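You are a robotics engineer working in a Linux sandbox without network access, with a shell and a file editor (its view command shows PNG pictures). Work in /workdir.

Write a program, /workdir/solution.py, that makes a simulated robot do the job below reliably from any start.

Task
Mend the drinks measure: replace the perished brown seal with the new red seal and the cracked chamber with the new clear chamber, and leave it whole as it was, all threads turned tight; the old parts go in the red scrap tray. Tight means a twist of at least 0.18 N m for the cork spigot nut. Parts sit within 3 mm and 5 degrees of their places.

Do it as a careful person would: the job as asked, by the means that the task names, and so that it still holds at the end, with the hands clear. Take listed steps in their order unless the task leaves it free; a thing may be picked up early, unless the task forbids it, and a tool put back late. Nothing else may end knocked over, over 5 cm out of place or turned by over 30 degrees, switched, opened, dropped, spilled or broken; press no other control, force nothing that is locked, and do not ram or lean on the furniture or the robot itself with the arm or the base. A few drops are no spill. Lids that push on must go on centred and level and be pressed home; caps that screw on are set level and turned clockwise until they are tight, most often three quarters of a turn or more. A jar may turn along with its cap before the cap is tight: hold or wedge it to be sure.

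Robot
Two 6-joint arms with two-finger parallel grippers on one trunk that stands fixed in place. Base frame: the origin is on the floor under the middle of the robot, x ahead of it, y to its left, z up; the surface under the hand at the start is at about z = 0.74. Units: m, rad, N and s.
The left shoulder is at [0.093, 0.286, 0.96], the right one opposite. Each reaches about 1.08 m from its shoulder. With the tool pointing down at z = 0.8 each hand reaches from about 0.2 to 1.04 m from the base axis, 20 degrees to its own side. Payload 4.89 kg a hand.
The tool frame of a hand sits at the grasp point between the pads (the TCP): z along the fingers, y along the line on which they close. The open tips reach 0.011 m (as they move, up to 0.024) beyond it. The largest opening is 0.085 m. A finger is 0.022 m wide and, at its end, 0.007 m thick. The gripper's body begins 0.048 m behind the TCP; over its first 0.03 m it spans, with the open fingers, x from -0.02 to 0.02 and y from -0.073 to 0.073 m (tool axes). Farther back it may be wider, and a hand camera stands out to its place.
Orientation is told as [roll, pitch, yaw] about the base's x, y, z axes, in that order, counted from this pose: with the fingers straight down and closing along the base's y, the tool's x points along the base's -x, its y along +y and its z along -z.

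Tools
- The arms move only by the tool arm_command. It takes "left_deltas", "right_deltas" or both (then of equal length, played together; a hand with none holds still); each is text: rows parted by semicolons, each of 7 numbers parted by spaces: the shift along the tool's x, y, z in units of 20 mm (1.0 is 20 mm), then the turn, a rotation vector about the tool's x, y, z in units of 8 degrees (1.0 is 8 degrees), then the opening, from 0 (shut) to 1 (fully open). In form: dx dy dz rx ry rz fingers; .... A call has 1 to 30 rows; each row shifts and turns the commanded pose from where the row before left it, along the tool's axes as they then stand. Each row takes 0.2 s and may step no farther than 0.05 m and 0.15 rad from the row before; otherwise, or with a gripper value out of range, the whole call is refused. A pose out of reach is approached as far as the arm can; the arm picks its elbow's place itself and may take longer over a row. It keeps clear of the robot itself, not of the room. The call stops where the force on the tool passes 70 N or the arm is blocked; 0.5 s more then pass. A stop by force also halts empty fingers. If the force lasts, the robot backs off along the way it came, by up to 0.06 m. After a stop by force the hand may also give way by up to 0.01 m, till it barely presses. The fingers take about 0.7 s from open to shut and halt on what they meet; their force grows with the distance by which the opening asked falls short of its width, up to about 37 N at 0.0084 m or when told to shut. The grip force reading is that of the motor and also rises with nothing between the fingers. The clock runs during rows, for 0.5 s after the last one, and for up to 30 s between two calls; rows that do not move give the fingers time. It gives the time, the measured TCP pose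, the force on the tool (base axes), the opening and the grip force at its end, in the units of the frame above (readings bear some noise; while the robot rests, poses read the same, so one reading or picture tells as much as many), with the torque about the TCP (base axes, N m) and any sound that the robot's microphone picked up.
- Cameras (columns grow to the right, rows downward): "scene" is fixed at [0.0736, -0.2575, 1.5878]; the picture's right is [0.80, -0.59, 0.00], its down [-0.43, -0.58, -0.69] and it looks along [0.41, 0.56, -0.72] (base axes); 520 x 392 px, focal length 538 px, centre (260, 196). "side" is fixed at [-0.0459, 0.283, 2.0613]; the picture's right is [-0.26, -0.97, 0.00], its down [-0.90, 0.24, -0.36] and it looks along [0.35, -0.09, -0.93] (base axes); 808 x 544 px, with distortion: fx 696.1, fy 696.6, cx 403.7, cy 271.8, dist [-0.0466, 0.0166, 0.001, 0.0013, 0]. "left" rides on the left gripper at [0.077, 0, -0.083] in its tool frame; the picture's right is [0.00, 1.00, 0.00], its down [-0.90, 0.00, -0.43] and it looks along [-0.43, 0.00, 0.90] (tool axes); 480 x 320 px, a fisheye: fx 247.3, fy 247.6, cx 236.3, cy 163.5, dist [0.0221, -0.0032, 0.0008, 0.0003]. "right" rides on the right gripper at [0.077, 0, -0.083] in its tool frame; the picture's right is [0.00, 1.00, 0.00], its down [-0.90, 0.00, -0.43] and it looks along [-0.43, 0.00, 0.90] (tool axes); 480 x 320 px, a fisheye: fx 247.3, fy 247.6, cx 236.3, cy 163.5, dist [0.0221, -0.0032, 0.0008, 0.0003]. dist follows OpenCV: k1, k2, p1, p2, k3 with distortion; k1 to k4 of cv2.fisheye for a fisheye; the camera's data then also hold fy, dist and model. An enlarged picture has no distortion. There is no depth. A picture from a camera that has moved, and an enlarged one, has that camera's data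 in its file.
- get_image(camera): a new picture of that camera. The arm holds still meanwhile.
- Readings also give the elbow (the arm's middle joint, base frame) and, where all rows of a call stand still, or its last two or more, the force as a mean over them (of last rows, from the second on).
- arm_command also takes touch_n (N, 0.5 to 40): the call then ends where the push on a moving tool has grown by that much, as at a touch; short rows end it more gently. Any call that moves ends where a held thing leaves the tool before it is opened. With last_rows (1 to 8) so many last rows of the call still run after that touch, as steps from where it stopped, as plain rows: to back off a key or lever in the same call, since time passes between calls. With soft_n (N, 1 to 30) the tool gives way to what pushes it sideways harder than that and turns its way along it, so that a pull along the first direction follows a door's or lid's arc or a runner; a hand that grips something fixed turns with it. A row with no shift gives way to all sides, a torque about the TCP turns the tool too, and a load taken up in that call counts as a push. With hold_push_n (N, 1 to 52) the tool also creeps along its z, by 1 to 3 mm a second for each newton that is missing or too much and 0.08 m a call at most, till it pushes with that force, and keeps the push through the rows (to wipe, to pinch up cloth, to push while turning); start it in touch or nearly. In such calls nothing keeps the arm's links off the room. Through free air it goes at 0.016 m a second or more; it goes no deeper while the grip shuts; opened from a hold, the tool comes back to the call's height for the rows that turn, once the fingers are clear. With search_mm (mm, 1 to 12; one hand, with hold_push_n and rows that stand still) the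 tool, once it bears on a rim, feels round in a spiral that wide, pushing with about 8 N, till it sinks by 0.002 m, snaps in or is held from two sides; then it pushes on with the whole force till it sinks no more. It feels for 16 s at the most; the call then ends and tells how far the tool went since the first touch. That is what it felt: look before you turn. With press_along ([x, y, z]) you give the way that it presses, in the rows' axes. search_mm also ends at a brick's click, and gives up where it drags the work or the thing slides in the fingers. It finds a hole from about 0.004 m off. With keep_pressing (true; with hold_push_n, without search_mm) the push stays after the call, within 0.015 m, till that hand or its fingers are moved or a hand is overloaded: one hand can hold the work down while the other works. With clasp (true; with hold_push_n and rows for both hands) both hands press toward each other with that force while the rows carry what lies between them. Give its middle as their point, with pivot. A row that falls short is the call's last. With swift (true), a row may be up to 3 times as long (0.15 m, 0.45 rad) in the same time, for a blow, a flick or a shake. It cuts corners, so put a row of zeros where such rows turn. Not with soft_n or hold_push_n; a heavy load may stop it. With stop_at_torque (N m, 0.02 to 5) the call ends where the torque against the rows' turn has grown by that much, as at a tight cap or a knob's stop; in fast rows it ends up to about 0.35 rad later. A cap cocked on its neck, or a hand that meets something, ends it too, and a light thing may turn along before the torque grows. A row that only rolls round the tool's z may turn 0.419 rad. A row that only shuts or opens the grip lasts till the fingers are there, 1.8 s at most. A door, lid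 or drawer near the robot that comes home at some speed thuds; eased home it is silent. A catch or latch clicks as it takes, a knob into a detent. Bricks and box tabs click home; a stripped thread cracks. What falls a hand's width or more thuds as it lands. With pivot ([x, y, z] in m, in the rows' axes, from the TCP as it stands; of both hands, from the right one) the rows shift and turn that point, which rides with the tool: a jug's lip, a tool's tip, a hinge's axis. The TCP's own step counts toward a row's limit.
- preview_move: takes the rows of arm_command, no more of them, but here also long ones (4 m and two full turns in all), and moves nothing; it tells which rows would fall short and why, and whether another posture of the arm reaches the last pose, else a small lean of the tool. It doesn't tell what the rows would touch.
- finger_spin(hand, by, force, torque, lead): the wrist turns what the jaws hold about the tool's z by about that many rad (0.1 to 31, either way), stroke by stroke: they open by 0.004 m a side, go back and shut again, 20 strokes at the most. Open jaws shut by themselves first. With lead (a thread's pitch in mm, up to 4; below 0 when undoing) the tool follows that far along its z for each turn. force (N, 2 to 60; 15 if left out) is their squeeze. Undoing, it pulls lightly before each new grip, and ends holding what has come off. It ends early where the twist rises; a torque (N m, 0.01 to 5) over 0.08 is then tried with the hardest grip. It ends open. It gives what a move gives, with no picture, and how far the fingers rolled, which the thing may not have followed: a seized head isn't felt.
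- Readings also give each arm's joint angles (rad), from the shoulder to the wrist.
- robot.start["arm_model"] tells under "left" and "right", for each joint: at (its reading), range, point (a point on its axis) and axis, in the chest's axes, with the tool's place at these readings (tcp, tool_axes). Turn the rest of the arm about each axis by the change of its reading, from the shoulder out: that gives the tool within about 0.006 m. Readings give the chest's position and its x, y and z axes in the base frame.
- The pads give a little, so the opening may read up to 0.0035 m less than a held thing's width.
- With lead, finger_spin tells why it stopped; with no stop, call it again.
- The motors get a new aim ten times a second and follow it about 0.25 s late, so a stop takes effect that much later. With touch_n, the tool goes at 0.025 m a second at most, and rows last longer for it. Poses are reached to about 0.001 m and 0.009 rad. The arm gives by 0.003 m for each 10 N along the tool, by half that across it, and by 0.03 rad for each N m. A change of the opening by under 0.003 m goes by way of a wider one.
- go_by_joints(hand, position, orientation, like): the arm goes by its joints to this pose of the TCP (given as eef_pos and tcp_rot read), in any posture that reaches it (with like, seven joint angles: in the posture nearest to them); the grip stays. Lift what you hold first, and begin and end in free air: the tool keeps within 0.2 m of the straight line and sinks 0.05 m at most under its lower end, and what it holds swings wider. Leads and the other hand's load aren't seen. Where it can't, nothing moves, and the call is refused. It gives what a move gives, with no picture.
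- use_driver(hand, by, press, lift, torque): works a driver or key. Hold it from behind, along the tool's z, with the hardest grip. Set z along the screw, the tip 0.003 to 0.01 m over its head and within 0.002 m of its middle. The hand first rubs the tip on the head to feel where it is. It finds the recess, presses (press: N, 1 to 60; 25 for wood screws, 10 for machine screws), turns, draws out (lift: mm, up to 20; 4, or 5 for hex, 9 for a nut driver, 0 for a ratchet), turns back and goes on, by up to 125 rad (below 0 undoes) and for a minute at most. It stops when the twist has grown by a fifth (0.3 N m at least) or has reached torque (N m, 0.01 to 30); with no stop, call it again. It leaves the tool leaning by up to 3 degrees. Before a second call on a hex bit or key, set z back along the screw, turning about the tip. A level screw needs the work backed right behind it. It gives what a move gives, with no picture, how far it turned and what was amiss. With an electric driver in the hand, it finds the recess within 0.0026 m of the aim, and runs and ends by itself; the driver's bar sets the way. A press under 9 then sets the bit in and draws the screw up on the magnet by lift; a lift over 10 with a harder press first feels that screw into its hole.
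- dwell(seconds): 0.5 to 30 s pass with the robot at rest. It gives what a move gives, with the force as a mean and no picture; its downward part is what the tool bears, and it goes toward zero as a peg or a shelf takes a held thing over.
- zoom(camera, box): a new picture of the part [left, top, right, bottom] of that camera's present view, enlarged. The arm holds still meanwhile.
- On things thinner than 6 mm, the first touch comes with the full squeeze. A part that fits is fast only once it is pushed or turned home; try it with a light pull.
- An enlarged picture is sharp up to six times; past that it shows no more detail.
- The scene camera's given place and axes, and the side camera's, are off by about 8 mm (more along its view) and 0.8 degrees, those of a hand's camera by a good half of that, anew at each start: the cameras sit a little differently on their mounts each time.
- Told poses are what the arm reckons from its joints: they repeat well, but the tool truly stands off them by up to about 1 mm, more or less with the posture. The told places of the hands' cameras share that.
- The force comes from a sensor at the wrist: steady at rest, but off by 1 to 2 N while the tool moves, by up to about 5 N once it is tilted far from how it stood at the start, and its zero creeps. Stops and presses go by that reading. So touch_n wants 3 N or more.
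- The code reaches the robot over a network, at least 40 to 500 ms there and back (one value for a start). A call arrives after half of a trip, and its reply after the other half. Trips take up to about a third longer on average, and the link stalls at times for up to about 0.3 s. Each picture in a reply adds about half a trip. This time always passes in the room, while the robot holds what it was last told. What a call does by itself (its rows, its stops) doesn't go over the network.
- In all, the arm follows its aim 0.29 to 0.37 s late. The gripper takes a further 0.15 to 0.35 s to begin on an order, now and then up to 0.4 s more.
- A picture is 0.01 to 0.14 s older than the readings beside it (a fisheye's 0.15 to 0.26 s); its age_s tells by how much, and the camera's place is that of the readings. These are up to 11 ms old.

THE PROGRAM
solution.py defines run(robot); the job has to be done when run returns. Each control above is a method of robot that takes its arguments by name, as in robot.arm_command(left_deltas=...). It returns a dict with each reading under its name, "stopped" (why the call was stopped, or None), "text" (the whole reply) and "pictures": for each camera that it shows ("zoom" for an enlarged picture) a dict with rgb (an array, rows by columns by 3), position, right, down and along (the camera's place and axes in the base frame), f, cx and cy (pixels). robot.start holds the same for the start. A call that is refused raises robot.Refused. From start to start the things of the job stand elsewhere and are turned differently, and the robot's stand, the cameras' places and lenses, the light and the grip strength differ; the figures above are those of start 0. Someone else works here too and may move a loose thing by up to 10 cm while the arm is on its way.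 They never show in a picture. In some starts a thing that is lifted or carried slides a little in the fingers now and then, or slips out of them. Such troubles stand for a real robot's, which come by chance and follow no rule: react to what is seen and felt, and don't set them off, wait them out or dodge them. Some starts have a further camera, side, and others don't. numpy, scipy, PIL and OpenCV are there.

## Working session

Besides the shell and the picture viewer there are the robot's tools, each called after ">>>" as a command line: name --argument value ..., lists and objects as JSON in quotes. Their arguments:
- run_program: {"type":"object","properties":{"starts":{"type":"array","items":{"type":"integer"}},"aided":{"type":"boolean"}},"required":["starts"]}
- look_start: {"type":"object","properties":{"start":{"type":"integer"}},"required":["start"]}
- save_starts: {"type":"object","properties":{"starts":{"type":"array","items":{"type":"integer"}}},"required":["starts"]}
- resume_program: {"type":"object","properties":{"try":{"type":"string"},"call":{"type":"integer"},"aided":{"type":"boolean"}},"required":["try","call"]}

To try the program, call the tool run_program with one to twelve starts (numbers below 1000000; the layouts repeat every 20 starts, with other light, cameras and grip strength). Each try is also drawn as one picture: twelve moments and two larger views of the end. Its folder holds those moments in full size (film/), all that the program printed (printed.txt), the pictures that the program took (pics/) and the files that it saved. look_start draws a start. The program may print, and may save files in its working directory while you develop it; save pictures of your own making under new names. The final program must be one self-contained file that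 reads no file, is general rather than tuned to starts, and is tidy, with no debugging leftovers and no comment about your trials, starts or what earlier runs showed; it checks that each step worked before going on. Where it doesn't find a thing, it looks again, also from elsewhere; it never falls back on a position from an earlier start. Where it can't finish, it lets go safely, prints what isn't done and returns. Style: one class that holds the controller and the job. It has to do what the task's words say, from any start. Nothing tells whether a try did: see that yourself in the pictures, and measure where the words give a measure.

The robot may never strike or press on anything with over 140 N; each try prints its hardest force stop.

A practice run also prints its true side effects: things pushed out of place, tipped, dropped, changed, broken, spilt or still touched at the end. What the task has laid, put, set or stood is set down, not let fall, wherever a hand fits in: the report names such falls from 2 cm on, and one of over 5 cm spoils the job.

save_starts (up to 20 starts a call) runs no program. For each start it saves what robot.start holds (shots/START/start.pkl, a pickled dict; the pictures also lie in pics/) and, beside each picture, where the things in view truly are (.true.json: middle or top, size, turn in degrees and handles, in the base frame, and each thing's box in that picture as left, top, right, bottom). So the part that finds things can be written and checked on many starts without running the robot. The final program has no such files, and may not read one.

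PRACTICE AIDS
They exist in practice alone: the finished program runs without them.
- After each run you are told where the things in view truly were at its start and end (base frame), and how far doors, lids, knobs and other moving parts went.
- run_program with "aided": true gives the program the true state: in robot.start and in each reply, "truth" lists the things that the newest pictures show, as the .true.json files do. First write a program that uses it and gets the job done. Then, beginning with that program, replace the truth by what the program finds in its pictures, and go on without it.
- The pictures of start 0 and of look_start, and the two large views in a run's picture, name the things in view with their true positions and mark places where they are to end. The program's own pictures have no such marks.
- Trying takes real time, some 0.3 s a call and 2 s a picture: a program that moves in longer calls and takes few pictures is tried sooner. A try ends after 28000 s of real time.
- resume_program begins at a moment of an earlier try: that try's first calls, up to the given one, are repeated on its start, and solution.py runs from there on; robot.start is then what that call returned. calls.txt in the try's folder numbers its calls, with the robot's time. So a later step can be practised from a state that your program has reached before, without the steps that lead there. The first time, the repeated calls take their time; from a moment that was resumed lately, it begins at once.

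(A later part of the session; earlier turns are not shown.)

```bash
cd /workdir; mkdir -p dev; cat > dev/summ.py <<'E'
import pickle,json,glob,numpy as np
for s in range(20):
    d=pickle.load(open(f'shots/{s}/start.pkl','rb'))
    T={}
    seen={}
    for f in glob.glob(f'shots/{s}/pics/*.true.json'):
        for t in json.load(open(f))['things']:
            if 'centre' in t: T[t['name']]=t; seen.setdefault(t['name'],[]).append(f.split('_')[-1][:2])
    print(s,list(d['pictures']),d['left_eef_pos'],d['right_eef_pos'],d['left_tcp_rot'],d['right_tcp_rot'])
    for n,t in sorted(T.items()):
        print('    ',n,t['centre'],t['size'],t['yaw'],t['foot_top_z'],seen[n])
E
python3 dev/summ.py
```

```text
0 ['scene', 'right', 'left', 'side'] [0.422, 0.3699, 1.1636] [0.4713, -0.0555, 1.1851] [0.002, 0.003, -0.002] [0.002, 0.0, 0.0]
     black thumb nut [0.402, -0.1, 0.747] [0.02, 0.02, 0.014] -90.0 [0.74, 0.754] ['si', 'sc', 'ri', 'le']
     chrome chamber top [0.452, 0.16, 0.863] [0.046, 0.046, 0.015] -90.0 [0.856, 0.871] ['si', 'sc', 'ri', 'le']
     cork spigot nut [0.452, 0.16, 0.891] [0.028, 0.028, 0.041] -90.0 [0.871, 0.912] ['si', 'sc', 'ri', 'le']
     cracked chamber [0.452, 0.16, 0.838] [0.044, 0.044, 0.048] -90.0 [0.814, 0.862] ['si', 'sc', 'ri', 'le']
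     new clear chamber [0.378, 0.145, 0.764] [0.044, 0.044, 0.048] -112.0 [0.74, 0.788] ['si', 'sc', 'ri', 'le']
     new red seal [0.527, 0.005, 0.747] [0.044, 0.044, 0.014] -154.0 [0.74, 0.754] ['si', 'sc', 'ri', 'le']
     perished brown seal [0.452, 0.16, 0.813] [0.044, 0.044, 0.014] -90.0 [0.806, 0.82] ['si', 'sc', 'ri', 'le']
     red scrap tray [0.398, 0.372, 0.752] [0.115, 0.15, 0.024] -115.0 [0.74, 0.764] ['si', 'sc', 'ri', 'le']
     yellow cup peg [0.302, -0.113, 0.774] [0.012, 0.012, 0.055] -90.0 [0.747, 0.802] ['si', 'sc', 'ri', 'le']
1 ['scene', 'right', 'left', 'side'] [0.4956, 0.4695, 1.1403] [0.4741, 0.0197, 1.1508] [0.0, 0.0, 0.0] [0.0, 0.0, 0.0]
     black thumb nut [0.402, -0.154, 0.747] [0.02, 0.02, 0.014] -90.0 [0.74, 0.754] ['si', 'si', 'si', 'sc', 'sc', 'sc', 'ri', 'ri', 'ri', 'le', 'le', 'le']
     blue trolley deck [0.507, -0.13, 0.752] [0.15, 0.102, 0.024] -93.0 [0.74, 0.764] ['si', 'sc', 'ri', 'le']
     chrome chamber top [0.452, 0.21, 0.863] [0.046, 0.046, 0.015] -90.0 [0.856, 0.871] ['si', 'sc', 'ri', 'le']
     cork spigot nut [0.452, 0.21, 0.891] [0.028, 0.028, 0.041] -90.0 [0.871, 0.912] ['si', 'sc', 'ri', 'le']
     cracked chamber [0.452, 0.21, 0.838] [0.044, 0.044, 0.048] -90.0 [0.814, 0.862] ['si', 'sc', 'ri', 'le']
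     measure leaflet [0.737, 0.184, 0.873] [0.42, 0.193, 0.265] -84.0 [0.74, 1.005] ['si', 'sc', 'ri', 'le']
     new clear chamber [0.506, 0.022, 0.764] [0.044, 0.044, 0.048] -51.0 [0.74, 0.788] ['si', 'sc', 'ri', 'le']
     new red seal [0.351, 0.174, 0.747] [0.044, 0.044, 0.014] 116.0 [0.74, 0.754] ['si', 'sc', 'ri', 'le']
     perished brown seal [0.452, 0.21, 0.813] [0.044, 0.044, 0.014] -90.0 [0.806, 0.82] ['si', 'sc', 'ri', 'le']
     red scrap tray [0.464, 0.418, 0.752] [0.115, 0.15, 0.024] -77.0 [0.74, 0.764] ['si', 'sc', 'ri', 'le']
     yellow cup peg [0.302, -0.127, 0.774] [0.012, 0.012, 0.055] -90.0 [0.747, 0.802] ['si', 'si', 'si', 'sc', 'sc', 'sc', 'ri', 'ri', 'ri', 'le', 'le', 'le']
2 ['scene', 'right', 'left', 'side'] [0.4591, 0.5232, 1.1734] [0.4743, 0.0002, 1.1563] [0.001, 0.0, -0.002] [0.0, 0.0, 0.0]
     black thumb nut [0.502, -0.104, 0.747] [0.02, 0.02, 0.014] -90.0 [0.74, 0.754] ['si', 'si', 'si', 'sc', 'sc', 'sc', 'ri', 'ri', 'ri', 'le', 'le', 'le']
     blue trolley deck [0.607, -0.08, 0.752] [0.15, 0.102, 0.024] -93.0 [0.74, 0.764] ['si', 'sc', 'ri', 'le']
     chrome chamber top [0.552, 0.26, 0.863] [0.046, 0.046, 0.015] -90.0 [0.856, 0.871] ['si', 'sc', 'ri', 'le']
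     cork spigot nut [0.552, 0.26, 0.891] [0.028, 0.028, 0.041] -90.0 [0.871, 0.912] ['si', 'sc', 'ri', 'le']
     cracked chamber [0.552, 0.26, 0.838] [0.044, 0.044, 0.048] -90.0 [0.814, 0.862] ['si', 'sc', 'ri', 'le']
     new clear chamber [0.527, 0.131, 0.764] [0.044, 0.044, 0.048] 61.0 [0.74, 0.788] ['si', 'sc', 'ri', 'le']
     new red seal [0.44, 0.203, 0.747] [0.044, 0.044, 0.014] -16.0 [0.74, 0.754] ['si', 'sc', 'ri', 'le']
     perished brown seal [0.552, 0.26, 0.813] [0.044, 0.044, 0.014] -90.0 [0.806, 0.82] ['si', 'sc', 'ri', 'le']
     red scrap tray [0.516, 0.471, 0.752] [0.115, 0.15, 0.024] -66.0 [0.74, 0.764] ['si', 'sc', 'ri', 'le']
     small wooden peg block [0.402, -0.045, 0.747] [0.1, 0.04, 0.014] -90.0 [0.74, 0.754] ['si', 'sc', 'ri', 'le']
     yellow cup peg [0.402, -0.077, 0.774] [0.012, 0.012, 0.055] -90.0 [0.747, 0.802] ['si', 'si', 'si', 'sc', 'sc', 'sc', 'ri', 'ri', 'ri', 'le', 'le', 'le']
3 ['scene', 'right', 'left', 'side'] [0.3758, 0.4162, 1.1275] [0.474, -0.0287, 1.1313] [0.0, -0.002, 0.0] [0.0, 0.0, -0.002]
     black thumb nut [0.452, -0.154, 0.747] [0.02, 0.02, 0.014] -90.0 [0.74, 0.754] ['si', 'si', 'si', 'sc', 'sc', 'sc', 'ri', 'ri', 'ri', 'le', 'le', 'le']
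     blue trolley deck [0.557, -0.13, 0.752] [0.15, 0.102, 0.024] -93.0 [0.74, 0.764] ['si', 'sc', 'ri', 'le']
     chrome chamber top [0.502, 0.21, 0.863] [0.046, 0.046, 0.015] -90.0 [0.856, 0.871] ['si', 'sc', 'ri', 'le']
     cork spigot nut [0.502, 0.21, 0.891] [0.028, 0.028, 0.041] -90.0 [0.871, 0.912] ['si', 'sc', 'ri', 'le']
     cracked chamber [0.502, 0.21, 0.838] [0.044, 0.044, 0.048] -90.0 [0.814, 0.862] ['si', 'sc', 'ri', 'le']
     new clear chamber [0.585, 0.063, 0.764] [0.044, 0.044, 0.048] -41.0 [0.74, 0.788] ['si', 'sc', 'ri', 'le']
     new red seal [0.391, 0.157, 0.747] [0.044, 0.044, 0.014] 158.0 [0.74, 0.754] ['si', 'sc', 'ri', 'le']
     perished brown seal [0.502, 0.21, 0.813] [0.044, 0.044, 0.014] -90.0 [0.806, 0.82] ['si', 'sc', 'ri', 'le']
     red scrap tray [0.491, 0.367, 0.752] [0.115, 0.15, 0.024] -62.0 [0.74, 0.764] ['si', 'sc', 'ri', 'le']
     small wooden peg block [0.352, -0.095, 0.747] [0.1, 0.04, 0.014] -90.0 [0.74, 0.754] ['si', 'sc', 'ri', 'le']
     yellow cup peg [0.352, -0.127, 0.774] [0.012, 0.012, 0.055] -90.0 [0.747, 0.802] ['si', 'si', 'si', 'sc', 'sc', 'sc', 'ri', 'ri', 'ri', 'le', 'le', 'le']
4 ['scene', 'right', 'left', 'side'] [0.4047, 0.3883, 1.106] [0.4736, 0.0189, 1.1171] [0.0, 0.0, 0.002] [0.0, 0.0, 0.0]
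     black thumb nut [0.402, -0.204, 0.747] [0.02, 0.02, 0.014] -90.0 [0.74, 0.754] ['si', 'si', 'si', 'sc', 'sc', 'sc', 'ri', 'ri', 'ri', 'le', 'le', 'le']
     blue trolley deck [0.507, -0.18, 0.752] [0.15, 0.102, 0.024] -93.0 [0.74, 0.764] ['si', 'sc', 'ri', 'le']
     chrome chamber top [0.452, 0.16, 0.863] [0.046, 0.046, 0.015] -90.0 [0.856, 0.871] ['si', 'sc', 'ri', 'le']
     cork spigot nut [0.452, 0.16, 0.891] [0.028, 0.028, 0.041] -90.0 [0.871, 0.912] ['si', 'sc', 'ri', 'le']
     cracked chamber [0.452, 0.16, 0.838] [0.044, 0.044, 0.048] -90.0 [0.814, 0.862] ['si', 'sc', 'ri', 'le']
     measure leaflet [0.711, 0.138, 0.873] [0.42, 0.193, 0.265] -88.0 [0.74, 1.005] ['si', 'sc', 'ri', 'le']
     new clear chamber [0.445, 0.027, 0.764] [0.044, 0.044, 0.048] -134.0 [0.74, 0.788] ['si', 'sc', 'ri', 'le']
     new red seal [0.326, 0.158, 0.747] [0.044, 0.044, 0.014] -62.0 [0.74, 0.754] ['si', 'sc', 'ri', 'le']
     perished brown seal [0.452, 0.16, 0.813] [0.044, 0.044, 0.014] -90.0 [0.806, 0.82] ['si', 'sc', 'ri', 'le']
     red scrap tray [0.419, 0.351, 0.752] [0.115, 0.15, 0.024] -70.0 [0.74, 0.764] ['si', 'sc', 'ri', 'le']
     yellow cup peg [0.302, -0.177, 0.774] [0.012, 0.012, 0.055] -90.0 [0.747, 0.802] ['si', 'si', 'si', 'sc', 'sc', 'sc', 'ri', 'ri', 'ri', 'le', 'le', 'le']
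5 ['scene', 'right', 'left', 'side'] [0.584, 0.4918, 1.1254] [0.4743, 0.0117, 1.146] [0.0, 0.0, 0.0] [0.0, -0.002, 0.002]
     black thumb nut [0.502, -0.154, 0.747] [0.02, 0.02, 0.014] -90.0 [0.74, 0.754] ['si', 'si', 'si', 'sc', 'sc', 'sc', 'ri', 'ri', 'ri', 'le', 'le', 'le']
     blue trolley deck [0.607, -0.13, 0.752] [0.15, 0.102, 0.024] -93.0 [0.74, 0.764] ['si', 'sc', 'ri', 'le']
     chrome chamber top [0.552, 0.21, 0.863] [0.046, 0.046, 0.015] -90.0 [0.856, 0.871] ['si', 'sc', 'ri', 'le']
     cork spigot nut [0.552, 0.21, 0.891] [0.028, 0.028, 0.041] -90.0 [0.871, 0.912] ['si', 'sc', 'ri', 'le']
     cracked chamber [0.552, 0.21, 0.838] [0.044, 0.044, 0.048] -90.0 [0.814, 0.862] ['si', 'sc', 'ri', 'le']
     new clear chamber [0.624, 0.132, 0.764] [0.044, 0.044, 0.048] -144.0 [0.74, 0.788] ['si', 'sc', 'ri', 'le']
     new red seal [0.486, 0.057, 0.747] [0.044, 0.044, 0.014] 144.0 [0.74, 0.754] ['si', 'sc', 'ri', 'le']
     perished brown seal [0.552, 0.21, 0.813] [0.044, 0.044, 0.014] -90.0 [0.806, 0.82] ['si', 'sc', 'ri', 'le']
     red scrap tray [0.522, 0.381, 0.752] [0.115, 0.15, 0.024] -101.0 [0.74, 0.764] ['si', 'sc', 'ri', 'le']
     small wooden peg block [0.402, -0.095, 0.747] [0.1, 0.04, 0.014] -90.0 [0.74, 0.754] ['si', 'sc', 'ri', 'le']
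     yellow cup peg [0.402, -0.127, 0.774] [0.012, 0.012, 0.055] -90.0 [0.747, 0.802] ['si', 'si', 'si', 'sc', 'sc', 'sc', 'ri', 'ri', 'ri', 'le', 'le', 'le']
6 ['scene', 'right', 'left', 'side'] [0.3457, 0.4414, 1.1613] [0.3841, 0.0578, 1.1511] [0.0, 0.002, 0.0] [0.0, 0.0, 0.0]
     black thumb nut [0.402, -0.104, 0.747] [0.02, 0.02, 0.014] -90.0 [0.74, 0.754] ['si', 'si', 'si', 'sc', 'sc', 'sc', 'ri', 'ri', 'ri', 'le', 'le', 'le']
     blue trolley deck [0.507, -0.08, 0.752] [0.15, 0.102, 0.024] -93.0 [0.74, 0.764] ['si', 'sc', 'ri', 'le']
     chrome chamber top [0.452, 0.26, 0.863] [0.046, 0.046, 0.015] -90.0 [0.856, 0.871] ['si', 'sc', 'ri', 'le']
     cork spigot nut [0.452, 0.26, 0.891] [0.028, 0.028, 0.041] -90.0 [0.871, 0.912] ['si', 'sc', 'ri', 'le']
     cracked chamber [0.452, 0.26, 0.838] [0.044, 0.044, 0.048] -90.0 [0.814, 0.862] ['si', 'sc', 'ri', 'le']
     new clear chamber [0.331, 0.301, 0.764] [0.044, 0.044, 0.048] 23.0 [0.74, 0.788] ['si', 'sc', 'ri', 'le']
     new red seal [0.356, 0.2, 0.747] [0.044, 0.044, 0.014] -159.0 [0.74, 0.754] ['si', 'sc', 'ri', 'le']
     perished brown seal [0.452, 0.26, 0.813] [0.044, 0.044, 0.014] -90.0 [0.806, 0.82] ['si', 'sc', 'ri', 'le']
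     red scrap tray [0.387, 0.432, 0.752] [0.115, 0.15, 0.024] -71.0 [0.74, 0.764] ['si', 'sc', 'ri', 'le']
     small wooden peg block [0.302, -0.045, 0.747] [0.1, 0.04, 0.014] -90.0 [0.74, 0.754] ['si', 'sc', 'ri', 'le']
     yellow cup peg [0.302, -0.077, 0.774] [0.012, 0.012, 0.055] -90.0 [0.747, 0.802] ['si', 'si', 'si', 'sc', 'sc', 'sc', 'ri', 'ri', 'ri', 'le', 'le', 'le']
7 ['scene', 'right', 'left', 'side'] [0.4227, 0.4872, 1.1146] [0.5572, 0.0584, 1.0906] [0.0, 0.0, 0.0] [0.0, 0.0, 0.0]
     black thumb nut [0.452, -0.104, 0.747] [0.02, 0.02, 0.014] -90.0 [0.74, 0.754] ['si', 'si', 'si', 'sc', 'sc', 'sc', 'ri', 'ri', 'ri', 'le', 'le', 'le']
     blue trolley deck [0.557, -0.08, 0.752] [0.15, 0.102, 0.024] -93.0 [0.74, 0.764] ['si', 'sc', 'ri', 'le']
     chrome chamber top [0.502, 0.26, 0.863] [0.046, 0.046, 0.015] -90.0 [0.856, 0.871] ['si', 'sc', 'ri', 'le']
     cork spigot nut [0.502, 0.26, 0.891] [0.028, 0.028, 0.041] -90.0 [0.871, 0.912] ['si', 'sc', 'ri', 'le']
     cracked chamber [0.502, 0.26, 0.838] [0.044, 0.044, 0.048] -90.0 [0.814, 0.862] ['si', 'sc', 'ri', 'le']
     measure leaflet [0.791, 0.229, 0.873] [0.42, 0.193, 0.265] -102.0 [0.74, 1.005] ['si', 'sc', 'ri', 'le']
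     new clear chamber [0.371, 0.293, 0.764] [0.044, 0.044, 0.048] -65.0 [0.74, 0.788] ['si', 'sc', 'ri', 'le']
     new red seal [0.519, 0.075, 0.747] [0.044, 0.044, 0.014] -148.0 [0.74, 0.754] ['si', 'sc', 'ri', 'le']
     perished brown seal [0.502, 0.26, 0.813] [0.044, 0.044, 0.014] -90.0 [0.806, 0.82] ['si', 'sc', 'ri', 'le']
     red scrap tray [0.523, 0.45, 0.752] [0.115, 0.15, 0.024] -83.0 [0.74, 0.764] ['si', 'sc', 'ri', 'le']
     yellow cup peg [0.352, -0.077, 0.774] [0.012, 0.012, 0.055] -90.0 [0.747, 0.802] ['si', 'si', 'si', 'sc', 'sc', 'sc', 'ri', 'ri', 'ri', 'le', 'le', 'le']
8 ['scene', 'right', 'left', 'side'] [0.4254, 0.4453, 1.0983] [0.4745, -0.0013, 1.1335] [0.0, 0.0, 0.0] [0.0, 0.0, 0.0]
     black thumb nut [0.502, -0.104, 0.747] [0.02, 0.02, 0.014] -90.0 [0.74, 0.754] ['si', 'si', 'si', 'sc', 'sc', 'sc', 'ri', 'ri', 'ri', 'le', 'le', 'le']
     blue trolley deck [0.607, -0.08, 0.752] [0.15, 0.102, 0.024] -93.0 [0.74, 0.764] ['si', 'sc', 'ri', 'le']
     chrome chamber top [0.552, 0.26, 0.863] [0.046, 0.046, 0.015] -90.0 [0.856, 0.871] ['si', 'sc', 'ri', 'le']
     cork spigot nut [0.552, 0.26, 0.891] [0.028, 0.028, 0.041] -90.0 [0.871, 0.912] ['si', 'sc', 'ri', 'le']
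     cracked chamber [0.552, 0.26, 0.838] [0.044, 0.044, 0.048] -90.0 [0.814, 0.862] ['si', 'sc', 'ri', 'le']
     new clear chamber [0.468, 0.164, 0.764] [0.044, 0.044, 0.048] -34.0 [0.74, 0.788] ['si', 'sc', 'ri', 'le']
     new red seal [0.611, 0.113, 0.747] [0.044, 0.044, 0.014] 69.0 [0.74, 0.754] ['si', 'sc', 'ri', 'le']
     perished brown seal [0.552, 0.26, 0.813] [0.044, 0.044, 0.014] -90.0 [0.806, 0.82] ['si', 'sc', 'ri', 'le']
     red scrap tray [0.478, 0.431, 0.752] [0.115, 0.15, 0.024] -96.0 [0.74, 0.764] ['si', 'sc', 'ri', 'le']
     small wooden peg block [0.402, -0.045, 0.747] [0.1, 0.04, 0.014] -90.0 [0.74, 0.754] ['si', 'sc', 'ri', 'le']
     yellow cup peg [0.402, -0.077, 0.774] [0.012, 0.012, 0.055] -90.0 [0.747, 0.802] ['si', 'si', 'si', 'sc', 'sc', 'sc', 'ri', 'ri', 'ri', 'le', 'le', 'le']
9 ['scene', 'right', 'left', 'side'] [0.516, 0.3937, 1.1034] [0.4743, -0.019, 1.1167] [0.0, 0.0, 0.0] [0.002, 0.0, -0.002]
     black thumb nut [0.452, -0.204, 0.747] [0.02, 0.02, 0.014] -90.0 [0.74, 0.754] ['si', 'si', 'si', 'sc', 'sc', 'sc', 'ri', 'ri', 'ri', 'le', 'le', 'le']
     blue trolley deck [0.557, -0.18, 0.752] [0.15, 0.102, 0.024] -93.0 [0.74, 0.764] ['si', 'sc', 'ri', 'le']
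     chrome chamber top [0.502, 0.16, 0.863] [0.046, 0.046, 0.015] -90.0 [0.856, 0.871] ['si', 'sc', 'ri', 'le']
     cork spigot nut [0.502, 0.16, 0.891] [0.028, 0.028, 0.041] -90.0 [0.871, 0.912] ['si', 'sc', 'ri', 'le']
     cracked chamber [0.502, 0.16, 0.838] [0.044, 0.044, 0.048] -90.0 [0.814, 0.862] ['si', 'sc', 'ri', 'le']
     new clear chamber [0.559, 0.034, 0.764] [0.044, 0.044, 0.048] 147.0 [0.74, 0.788] ['si', 'sc', 'ri', 'le']
     new red seal [0.47, -0.033, 0.747] [0.044, 0.044, 0.014] 170.0 [0.74, 0.754] ['si', 'sc', 'ri', 'le']
     perished brown seal [0.502, 0.16, 0.813] [0.044, 0.044, 0.014] -90.0 [0.806, 0.82] ['si', 'sc', 'ri', 'le']
     red scrap tray [0.505, 0.322, 0.752] [0.115, 0.15, 0.024] -65.0 [0.74, 0.764] ['si', 'sc', 'ri', 'le']
     small wooden peg block [0.352, -0.145, 0.747] [0.1, 0.04, 0.014] -90.0 [0.74, 0.754] ['si', 'sc', 'ri', 'le']
     yellow cup peg [0.352, -0.177, 0.774] [0.012, 0.012, 0.055] -90.0 [0.747, 0.802] ['si', 'si', 'si', 'sc', 'sc', 'sc', 'ri', 'ri', 'ri', 'le', 'le', 'le']
10 ['scene', 'right', 'left', 'side'] [0.4261, 0.3642, 1.1706] [0.5467, -0.1233, 1.1377] [0.0, 0.0, 0.0] [0.0, 0.0, 0.0]
     black thumb nut [0.452, -0.256, 0.747] [0.02, 0.02, 0.014] -90.0 [0.74, 0.754] ['si', 'si', 'si', 'si', 'sc', 'sc', 'sc', 'sc', 'ri', 'ri', 'ri', 'ri', 'le', 'le', 'le', 'le']
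     blue trolley deck [0.557, -0.18, 0.752] [0.15, 0.102, 0.024] -93.0 [0.74, 0.764] ['si', 'sc', 'ri', 'le']
     chrome chamber top [0.502, 0.16, 0.863] [0.046, 0.046, 0.015] -90.0 [0.856, 0.871] ['si', 'sc', 'ri', 'le']
     cork spigot nut [0.502, 0.16, 0.891] [0.028, 0.028, 0.041] -90.0 [0.871, 0.912] ['si', 'sc', 'ri', 'le']
     cracked chamber [0.502, 0.16, 0.838] [0.044, 0.044, 0.048] -90.0 [0.814, 0.862] ['si', 'sc', 'ri', 'le']
     new clear chamber [0.43, -0.019, 0.764] [0.044, 0.044, 0.048] -45.0 [0.74, 0.788] ['si', 'sc', 'ri', 'le']
     new red seal [0.512, -0.041, 0.747] [0.044, 0.044, 0.014] -95.0 [0.74, 0.754] ['si', 'sc', 'ri', 'le']
     perished brown seal [0.502, 0.16, 0.813] [0.044, 0.044, 0.014] -90.0 [0.806, 0.82] ['si', 'sc', 'ri', 'le']
     red scrap tray [0.496, 0.36, 0.752] [0.115, 0.15, 0.024] -79.0 [0.74, 0.764] ['si', 'sc', 'ri', 'le']
     yellow cup peg [0.352, -0.177, 0.774] [0.012, 0.012, 0.055] -90.0 [0.747, 0.802] ['si', 'si', 'si', 'sc', 'sc', 'sc', 'ri', 'ri', 'ri', 'le', 'le', 'le']
11 ['scene', 'right', 'left', 'side'] [0.3926, 0.4945, 1.1808] [0.4739, 0.0222, 1.1678] [0.0, 0.0, 0.0] [0.0, 0.0, 0.0]
     black thumb nut [0.502, -0.102, 0.747] [0.02, 0.02, 0.014] -90.0 [0.74, 0.754] ['si', 'si', 'sc', 'sc', 'ri', 'ri', 'le', 'le']
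     chrome chamber top [0.552, 0.21, 0.863] [0.046, 0.046, 0.015] -90.0 [0.856, 0.871] ['si', 'sc', 'ri', 'le']
     cork spigot nut [0.552, 0.21, 0.891] [0.028, 0.028, 0.041] -90.0 [0.871, 0.912] ['si', 'sc', 'ri', 'le']
     cracked chamber [0.552, 0.21, 0.838] [0.044, 0.044, 0.048] -90.0 [0.814, 0.862] ['si', 'sc', 'ri', 'le']
     new clear chamber [0.387, 0.176, 0.764] [0.044, 0.044, 0.048] -5.0 [0.74, 0.788] ['si', 'sc', 'ri', 'le']
     new red seal [0.624, 0.289, 0.747] [0.044, 0.044, 0.014] 151.0 [0.74, 0.754] ['si', 'sc', 'ri', 'le']
     perished brown seal [0.552, 0.21, 0.813] [0.044, 0.044, 0.014] -90.0 [0.806, 0.82] ['si', 'sc', 'ri', 'le']
     small wooden peg block [0.402, -0.095, 0.747] [0.1, 0.04, 0.014] -90.0 [0.74, 0.754] ['si', 'sc', 'ri', 'le']
     yellow cup peg [0.402, -0.127, 0.774] [0.012, 0.012, 0.055] -90.0 [0.747, 0.802] ['si', 'si', 'si', 'sc', 'sc', 'sc', 'ri', 'ri', 'ri', 'le', 'le', 'le']
12 ['scene', 'right', 'left', 'side'] [0.53, 0.4401, 1.1895] [0.4744, -0.014, 1.1479] [0.0, 0.0, 0.0] [-0.002, 0.0, 0.0]
     black thumb nut [0.402, -0.204, 0.747] [0.02, 0.02, 0.014] -90.0 [0.74, 0.754] ['si', 'si', 'si', 'sc', 'sc', 'sc', 'ri', 'ri', 'ri', 'le', 'le', 'le']
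     blue trolley deck [0.507, -0.18, 0.752] [0.15, 0.102, 0.024] -93.0 [0.74, 0.764] ['si', 'sc', 'ri', 'le']
     chrome chamber top [0.452, 0.16, 0.863] [0.046, 0.046, 0.015] -90.0 [0.856, 0.871] ['si', 'sc', 'ri', 'le']
     cork spigot nut [0.452, 0.16, 0.891] [0.028, 0.028, 0.041] -90.0 [0.871, 0.912] ['si', 'sc', 'ri', 'le']
     cracked chamber [0.452, 0.16, 0.838] [0.044, 0.044, 0.048] -90.0 [0.814, 0.862] ['si', 'sc', 'ri', 'le']
     measure leaflet [0.67, 0.221, 0.873] [0.42, 0.193, 0.265] -86.0 [0.74, 1.005] ['si', 'sc', 'ri', 'le']
     new clear chamber [0.381, 0.059, 0.764] [0.044, 0.044, 0.048] 147.0 [0.74, 0.788] ['si', 'sc', 'ri', 'le']
     new red seal [0.289, 0.082, 0.747] [0.044, 0.044, 0.014] -139.0 [0.74, 0.754] ['si', 'sc', 'ri', 'le']
     perished brown seal [0.452, 0.16, 0.813] [0.044, 0.044, 0.014] -90.0 [0.806, 0.82] ['si', 'sc', 'ri', 'le']
     yellow cup peg [0.302, -0.177, 0.774] [0.012, 0.012, 0.055] -90.0 [0.747, 0.802] ['si', 'si', 'si', 'sc', 'sc', 'sc', 'ri', 'ri', 'ri', 'le', 'le', 'le']
13 ['scene', 'right', 'left', 'side'] [0.5006, 0.4058, 1.1726] [0.4743, 0.0113, 1.1572] [-0.002, 0.0, 0.0] [0.0, -0.002, 0.0]
     black thumb nut [0.402, -0.152, 0.747] [0.02, 0.02, 0.014] -90.0 [0.74, 0.754] ['si', 'si', 'sc', 'sc', 'ri', 'ri', 'le', 'le']
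     chrome chamber top [0.452, 0.16, 0.863] [0.046, 0.046, 0.015] -90.0 [0.856, 0.871] ['si', 'sc', 'ri', 'le']
     cork spigot nut [0.452, 0.16, 0.891] [0.028, 0.028, 0.041] -90.0 [0.871, 0.912] ['si', 'sc', 'ri', 'le']
     cracked chamber [0.452, 0.16, 0.838] [0.044, 0.044, 0.048] -90.0 [0.814, 0.862] ['si', 'sc', 'ri', 'le']
     new clear chamber [0.403, -0.017, 0.764] [0.044, 0.044, 0.048] -3.0 [0.74, 0.788] ['si', 'sc', 'ri', 'le']
     new red seal [0.387, 0.188, 0.747] [0.044, 0.044, 0.014] 25.0 [0.74, 0.754] ['si', 'sc', 'ri', 'le']
     perished brown seal [0.452, 0.16, 0.813] [0.044, 0.044, 0.014] -90.0 [0.806, 0.82] ['si', 'sc', 'ri', 'le']
     yellow cup peg [0.302, -0.145, 0.774] [0.012, 0.012, 0.055] -90.0 [0.747, 0.802] ['si', 'si', 'sc', 'sc', 'ri', 'ri', 'le', 'le']
14 ['scene', 'right', 'left', 'side'] [0.4613, 0.4465, 1.0925] [0.4733, -0.0317, 1.105] [0.0, 0.0, 0.0] [0.002, -0.002, 0.0]
     black thumb nut [0.402, -0.204, 0.747] [0.02, 0.02, 0.014] -90.0 [0.74, 0.754] ['si', 'si', 'si', 'sc', 'sc', 'sc', 'ri', 'ri', 'ri', 'le', 'le', 'le']
     blue trolley deck [0.507, -0.18, 0.752] [0.15, 0.102, 0.024] -93.0 [0.74, 0.764] ['si', 'sc', 'ri', 'le']
     chrome chamber top [0.452, 0.16, 0.863] [0.046, 0.046, 0.015] -90.0 [0.856, 0.871] ['si', 'sc', 'ri', 'le']
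     cork spigot nut [0.452, 0.16, 0.891] [0.028, 0.028, 0.041] -90.0 [0.871, 0.912] ['si', 'sc', 'ri', 'le']
     cracked chamber [0.452, 0.16, 0.838] [0.044, 0.044, 0.048] -90.0 [0.814, 0.862] ['si', 'sc', 'ri', 'le']
     measure leaflet [0.723, 0.073, 0.873] [0.42, 0.193, 0.265] -90.0 [0.74, 1.005] ['si', 'sc', 'ri', 'le']
     new clear chamber [0.535, 0.038, 0.764] [0.044, 0.044, 0.048] -24.0 [0.74, 0.788] ['si', 'sc', 'ri', 'le']
     new red seal [0.362, 0.044, 0.747] [0.044, 0.044, 0.014] 109.0 [0.74, 0.754] ['si', 'sc', 'ri', 'le']
     perished brown seal [0.452, 0.16, 0.813] [0.044, 0.044, 0.014] -90.0 [0.806, 0.82] ['si', 'sc', 'ri', 'le']
     red scrap tray [0.51, 0.319, 0.752] [0.115, 0.15, 0.024] -77.0 [0.74, 0.764] ['si', 'sc', 'ri', 'le']
     yellow cup peg [0.302, -0.177, 0.774] [0.012, 0.012, 0.055] -90.0 [0.747, 0.802] ['si', 'si', 'si', 'sc', 'sc', 'sc', 'ri', 'ri', 'ri', 'le', 'le', 'le']
15 ['scene', 'right', 'left', 'side'] [0.5001, 0.4461, 1.1086] [0.4706, -0.0547, 1.1119] [0.0, 0.0, 0.0] [0.0, 0.0, 0.002]
     black thumb nut [0.452, -0.204, 0.747] [0.02, 0.02, 0.014] -90.0 [0.74, 0.754] ['si', 'si', 'si', 'sc', 'sc', 'sc', 'ri', 'ri', 'ri', 'le', 'le', 'le']
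     blue trolley deck [0.557, -0.18, 0.752] [0.15, 0.102, 0.024] -93.0 [0.74, 0.764] ['si', 'sc', 'ri', 'le']
     chrome chamber top [0.502, 0.16, 0.863] [0.046, 0.046, 0.015] -90.0 [0.856, 0.871] ['si', 'sc', 'ri', 'le']
     cork spigot nut [0.502, 0.16, 0.891] [0.028, 0.028, 0.041] -90.0 [0.871, 0.912] ['si', 'sc', 'ri', 'le']
     cracked chamber [0.502, 0.16, 0.838] [0.044, 0.044, 0.048] -90.0 [0.814, 0.862] ['si', 'sc', 'ri', 'le']
     new clear chamber [0.578, 0.085, 0.764] [0.044, 0.044, 0.048] -10.0 [0.74, 0.788] ['si', 'sc', 'ri', 'le']
     new red seal [0.383, 0.018, 0.747] [0.044, 0.044, 0.014] 84.0 [0.74, 0.754] ['si', 'sc', 'ri', 'le']
     perished brown seal [0.502, 0.16, 0.813] [0.044, 0.044, 0.014] -90.0 [0.806, 0.82] ['si', 'sc', 'ri', 'le']
     red scrap tray [0.432, 0.349, 0.752] [0.115, 0.15, 0.024] -107.0 [0.74, 0.764] ['si', 'sc', 'ri', 'le']
     small wooden peg block [0.352, -0.145, 0.747] [0.1, 0.04, 0.014] -90.0 [0.74, 0.754] ['si', 'sc', 'ri', 'le']
     yellow cup peg [0.352, -0.177, 0.774] [0.012, 0.012, 0.055] -90.0 [0.747, 0.802] ['si', 'si', 'si', 'sc', 'sc', 'sc', 'ri', 'ri', 'ri', 'le', 'le', 'le']
16 ['scene', 'right', 'left', 'side'] [0.4205, 0.37, 1.1302] [0.4706, -0.0581, 1.1338] [0.0, 0.0, 0.0] [0.0, 0.0, 0.0]
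     black thumb nut [0.452, -0.256, 0.747] [0.02, 0.02, 0.014] -90.0 [0.74, 0.754] ['si', 'si', 'si', 'si', 'sc', 'sc', 'sc', 'sc', 'ri', 'ri', 'ri', 'ri', 'le', 'le', 'le', 'le']
     blue trolley deck [0.557, -0.18, 0.752] [0.15, 0.102, 0.024] -93.0 [0.74, 0.764] ['si', 'sc', 'ri', 'le']
     chrome chamber top [0.502, 0.16, 0.863] [0.046, 0.046, 0.015] -90.0 [0.856, 0.871] ['si', 'sc', 'ri', 'le']
     cork spigot nut [0.502, 0.16, 0.891] [0.028, 0.028, 0.041] -90.0 [0.871, 0.912] ['si', 'sc', 'ri', 'le']
     cracked chamber [0.502, 0.16, 0.838] [0.044, 0.044, 0.048] -90.0 [0.814, 0.862] ['si', 'sc', 'ri', 'le']
     new clear chamber [0.522, 0.032, 0.764] [0.044, 0.044, 0.048] -87.0 [0.74, 0.788] ['si', 'sc', 'ri', 'le']
     new red seal [0.394, -0.001, 0.747] [0.044, 0.044, 0.014] 123.0 [0.74, 0.754] ['si', 'sc', 'ri', 'le']
     perished brown seal [0.502, 0.16, 0.813] [0.044, 0.044, 0.014] -90.0 [0.806, 0.82] ['si', 'sc', 'ri', 'le']
     small wooden peg block [0.352, -0.145, 0.747] [0.1, 0.04, 0.014] -90.0 [0.74, 0.754] ['si', 'sc', 'ri', 'le']
     yellow cup peg [0.352, -0.177, 0.774] [0.012, 0.012, 0.055] -90.0 [0.747, 0.802] ['si', 'si', 'si', 'sc', 'sc', 'sc', 'ri', 'ri', 'ri', 'le', 'le', 'le']
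17 ['scene', 'right', 'left', 'side'] [0.3455, 0.5186, 1.1734] [0.3818, 0.0724, 1.1817] [0.0, 0.0, -0.002] [0.0, 0.0, 0.0]
     chrome chamber top [0.452, 0.21, 0.863] [0.046, 0.046, 0.015] -90.0 [0.856, 0.871] ['si', 'sc', 'ri', 'le']
     cork spigot nut [0.452, 0.21, 0.891] [0.028, 0.028, 0.041] -90.0 [0.871, 0.912] ['si', 'sc', 'ri', 'le']
     cracked chamber [0.452, 0.21, 0.838] [0.044, 0.044, 0.048] -90.0 [0.814, 0.862] ['si', 'sc', 'ri', 'le']
     new clear chamber [0.539, 0.303, 0.764] [0.044, 0.044, 0.048] 110.0 [0.74, 0.788] ['si', 'sc', 'ri', 'le']
     new red seal [0.365, 0.184, 0.747] [0.044, 0.044, 0.014] 139.0 [0.74, 0.754] ['si', 'sc', 'ri', 'le']
     perished brown seal [0.452, 0.21, 0.813] [0.044, 0.044, 0.014] -90.0 [0.806, 0.82] ['si', 'sc', 'ri', 'le']
     yellow cup peg [0.302, -0.095, 0.774] [0.012, 0.012, 0.055] -90.0 [0.747, 0.802] ['si', 'si', 'sc', 'sc', 'ri', 'ri', 'le', 'le']
18 ['scene', 'right', 'left', 'side'] [0.3842, 0.4082, 1.1458] [0.4741, -0.0139, 1.1497] [0.0, 0.002, -0.002] [0.0, 0.0, 0.0]
     black thumb nut [0.452, -0.204, 0.747] [0.02, 0.02, 0.014] -90.0 [0.74, 0.754] ['si', 'si', 'si', 'sc', 'sc', 'sc', 'ri', 'ri', 'ri', 'le', 'le', 'le']
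     blue trolley deck [0.557, -0.18, 0.752] [0.15, 0.102, 0.024] -93.0 [0.74, 0.764] ['si', 'sc', 'ri', 'le']
     chrome chamber top [0.502, 0.16, 0.863] [0.046, 0.046, 0.015] -90.0 [0.856, 0.871] ['si', 'sc', 'ri', 'le']
     cork spigot nut [0.502, 0.16, 0.891] [0.028, 0.028, 0.041] -90.0 [0.871, 0.912] ['si', 'sc', 'ri', 'le']
     cracked chamber [0.502, 0.16, 0.838] [0.044, 0.044, 0.048] -90.0 [0.814, 0.862] ['si', 'sc', 'ri', 'le']
     new clear chamber [0.6, 0.195, 0.764] [0.044, 0.044, 0.048] -110.0 [0.74, 0.788] ['si', 'sc', 'ri', 'le']
     new red seal [0.354, -0.005, 0.747] [0.044, 0.044, 0.014] -65.0 [0.74, 0.754] ['si', 'sc', 'ri', 'le']
     perished brown seal [0.502, 0.16, 0.813] [0.044, 0.044, 0.014] -90.0 [0.806, 0.82] ['si', 'sc', 'ri', 'le']
     red scrap tray [0.541, 0.33, 0.752] [0.115, 0.15, 0.024] -127.0 [0.74, 0.764] ['si', 'sc', 'ri', 'le']
     small wooden peg block [0.352, -0.145, 0.747] [0.1, 0.04, 0.014] -90.0 [0.74, 0.754] ['si', 'sc', 'ri', 'le']
     yellow cup peg [0.352, -0.177, 0.774] [0.012, 0.012, 0.055] -90.0 [0.747, 0.802] ['si', 'si', 'si', 'sc', 'sc', 'sc', 'ri', 'ri', 'ri', 'le', 'le', 'le']
19 ['scene', 'right', 'left', 'side'] [0.5152, 0.3608, 1.1739] [0.4711, -0.0533, 1.1705] [0.0, 0.0, 0.0] [0.0, 0.0, 0.0]
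     black thumb nut [0.452, -0.204, 0.747] [0.02, 0.02, 0.014] -90.0 [0.74, 0.754] ['si', 'si', 'si', 'sc', 'sc', 'sc', 'ri', 'ri', 'ri', 'le', 'le', 'le']
     blue trolley deck [0.557, -0.18, 0.752] [0.15, 0.102, 0.024] -93.0 [0.74, 0.764] ['si', 'sc', 'ri', 'le']
     chrome chamber top [0.502, 0.16, 0.863] [0.046, 0.046, 0.015] -90.0 [0.856, 0.871] ['si', 'sc', 'ri', 'le']
     cork spigot nut [0.502, 0.16, 0.891] [0.028, 0.028, 0.041] -90.0 [0.871, 0.912] ['si', 'sc', 'ri', 'le']
     cracked chamber [0.502, 0.16, 0.838] [0.044, 0.044, 0.048] -90.0 [0.814, 0.862] ['si', 'sc', 'ri', 'le']
     new clear chamber [0.446, 0.032, 0.764] [0.044, 0.044, 0.048] 79.0 [0.74, 0.788] ['si', 'sc', 'ri', 'le']
     new red seal [0.565, -0.018, 0.747] [0.044, 0.044, 0.014] -171.0 [0.74, 0.754] ['si', 'sc', 'ri', 'le']
     perished brown seal [0.502, 0.16, 0.813] [0.044, 0.044, 0.014] -90.0 [0.806, 0.82] ['si', 'sc', 'ri', 'le']
     red scrap tray [0.465, 0.37, 0.752] [0.115, 0.15, 0.024] -121.0 [0.74, 0.764] ['si', 'sc', 'ri', 'le']
     small wooden peg block [0.352, -0.145, 0.747] [0.1, 0.04, 0.014] -90.0 [0.74, 0.754] ['si', 'sc', 'ri', 'le']
     yellow cup peg [0.352, -0.177, 0.774] [0.012, 0.012, 0.055] -90.0 [0.747, 0.802] ['si', 'si', 'si', 'sc', 'sc', 'sc', 'ri', 'ri', 'ri', 'le', 'le', 'le']
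```

```bash
cd /workdir; cat > dev/mont.py <<'E'
import pickle,numpy as np,cv2,sys
def mont(ims,cols):
    h=max(i.shape[0] for i in ims);w=max(i.shape[1] for i in ims)
    rows=(len(ims)+cols-1)//cols
    M=np.zeros((rows*h,cols*w,3),np.uint8)
    for k,i in enumerate(ims):
        M[k//cols*h:k//cols*h+i.shape[0],k%cols*w:k%cols*w+i.shape[1]]=i
    return M
if __name__=='__main__':
  for cam in ['scene','left','right']:
    ims=[]
    for s in range(20):
        d=pickle.load(open(f'shots/{s}/start.pkl','rb'))
        im=d['pictures'][cam]['rgb'][:,:,::-1].copy()
        cv2.putText(im,str(s),(5,25),0,0.9,(0,255,255),2)
        ims.append(im)
    cv2.imwrite(f'dev/m_{cam}.jpg',mont(ims,4))
E
python3 dev/mont.py
```

```text
(no output)
```

View /workdir/dev/m_scene.jpg

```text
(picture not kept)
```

View /workdir/dev/m_left.jpg

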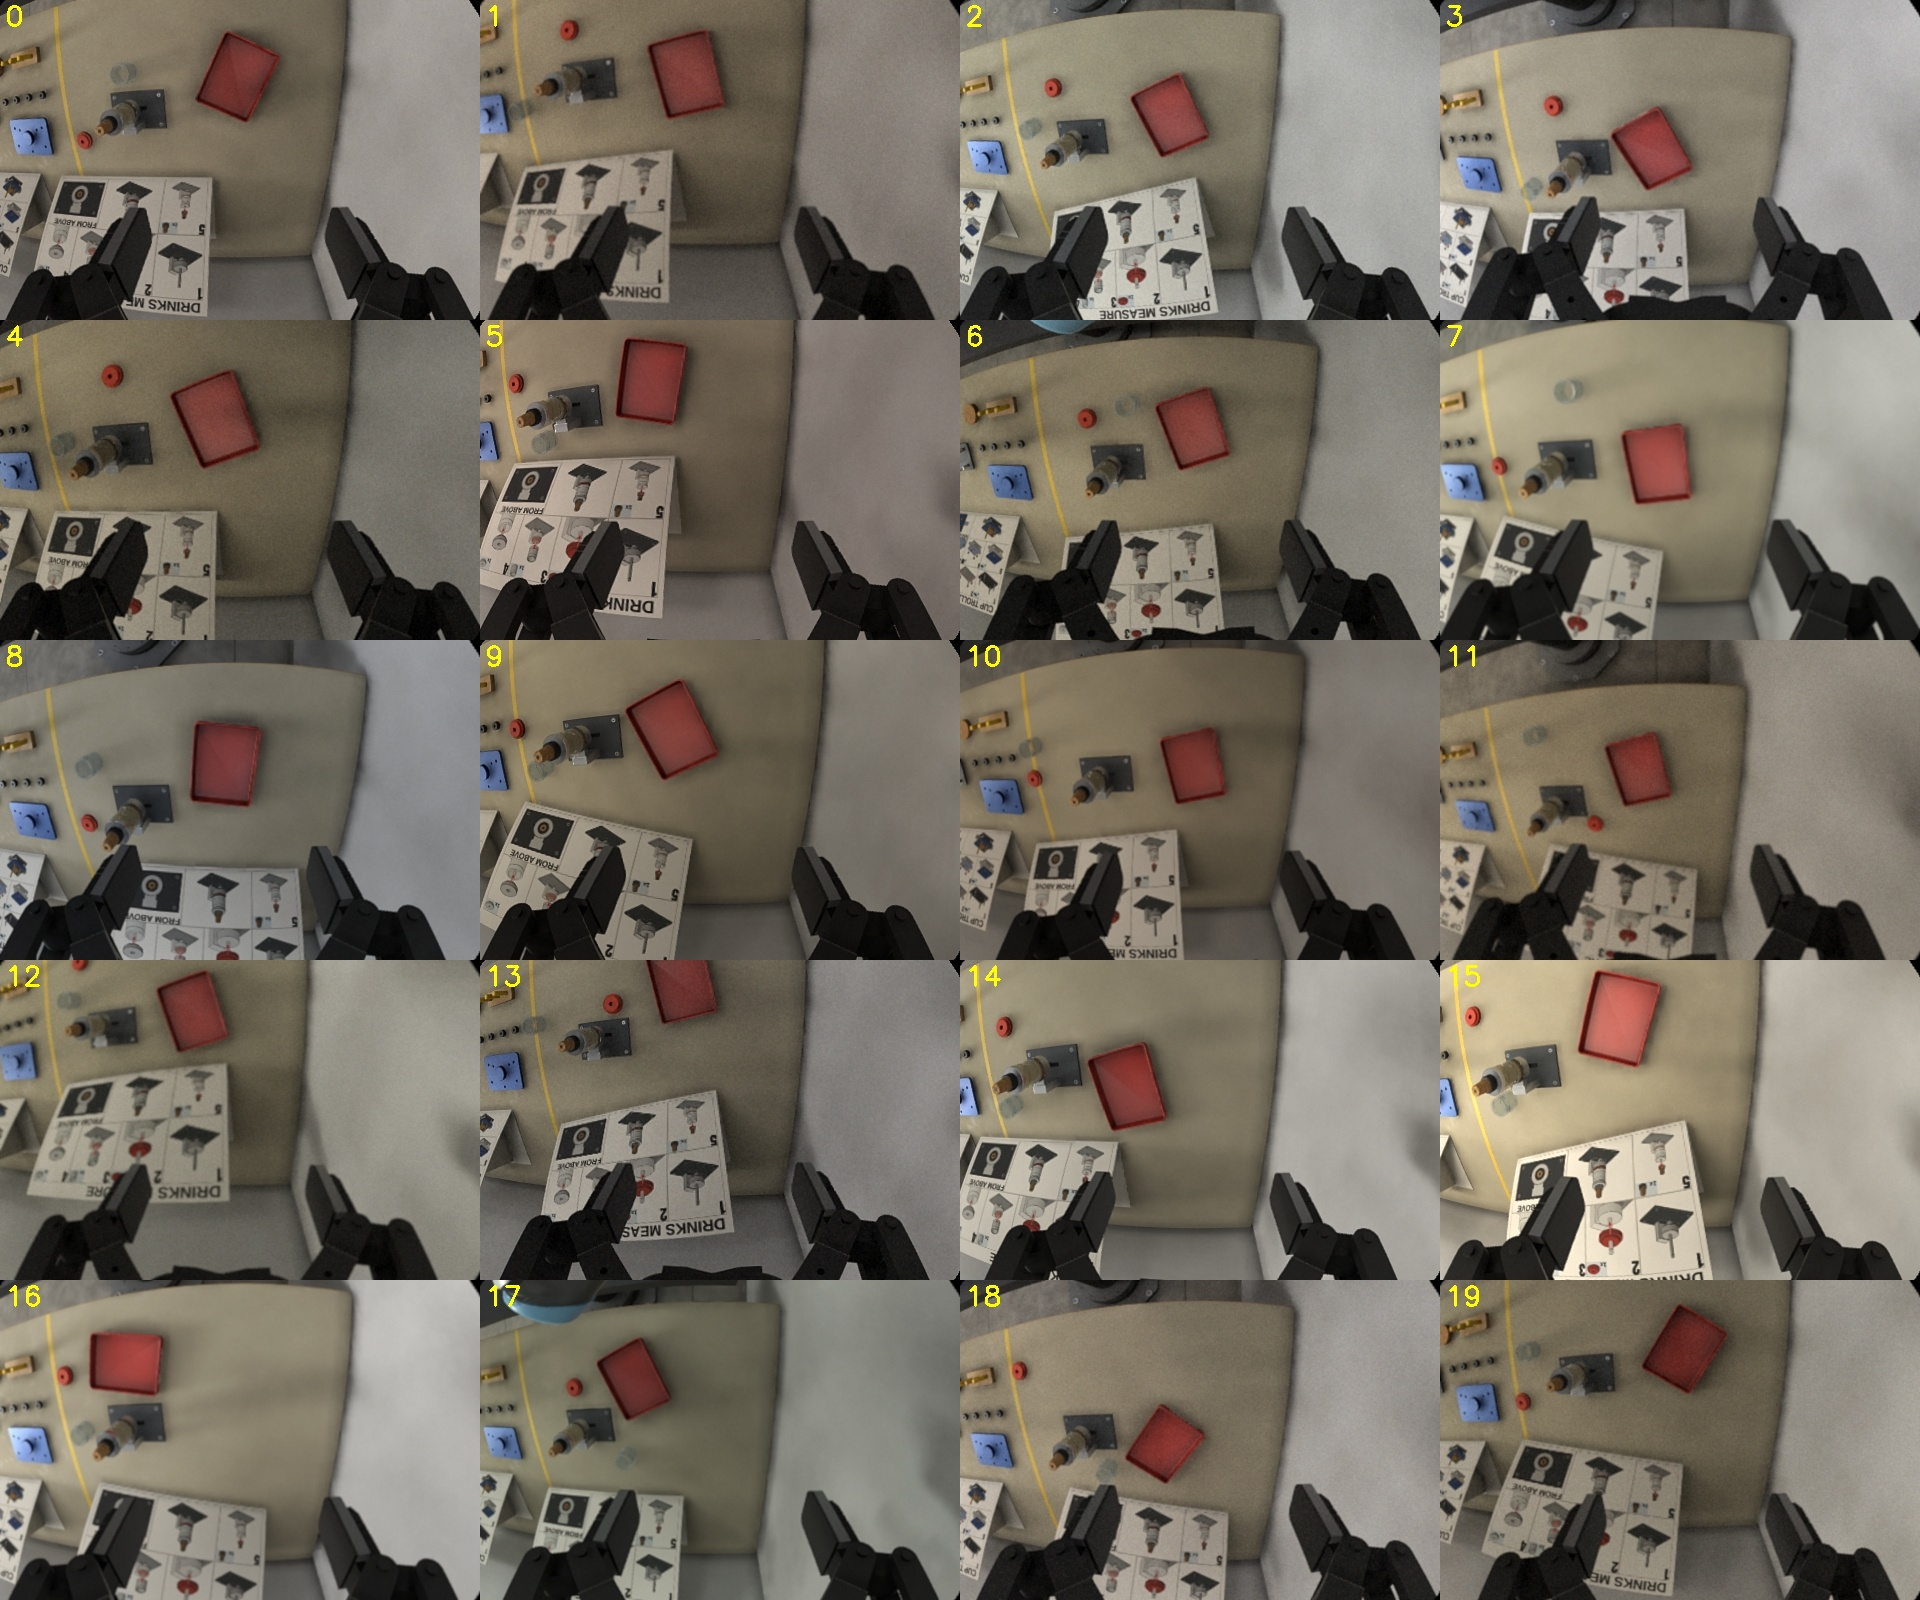

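```bash
cd /workdir; cat > solution.py <<'E'
import numpy as np
def run(robot):
    r=robot.zoom(camera='side',box=[260,30,510,230]); print(r['text']); print({k:(v if k!='rgb' else v.shape) for k,v in r['pictures']['zoom'].items()})
    r=robot.zoom(camera='side',box=[270,75,390,165])
    r=robot.zoom(camera='side',box=[380,55,500,145])
    r=robot.zoom(camera='scene',box=[240,210,350,330])
    r=robot.zoom(camera='right',box=[300,30,400,130]); print({k:(v if k!='rgb' else v.shape) for k,v in r['pictures']['zoom'].items()})
    r=robot.zoom(camera='left',box=[70,50,170,150])
    r=robot.arm_command(left_deltas='0 0 1 0 0 0 1')
    print(r['text']); print(r.keys()); print(r['pictures'].keys()); print(r.get('truth'))
    print([a for a in dir(robot) if not a.startswith('_')])
E
```

```text
(no output)
```

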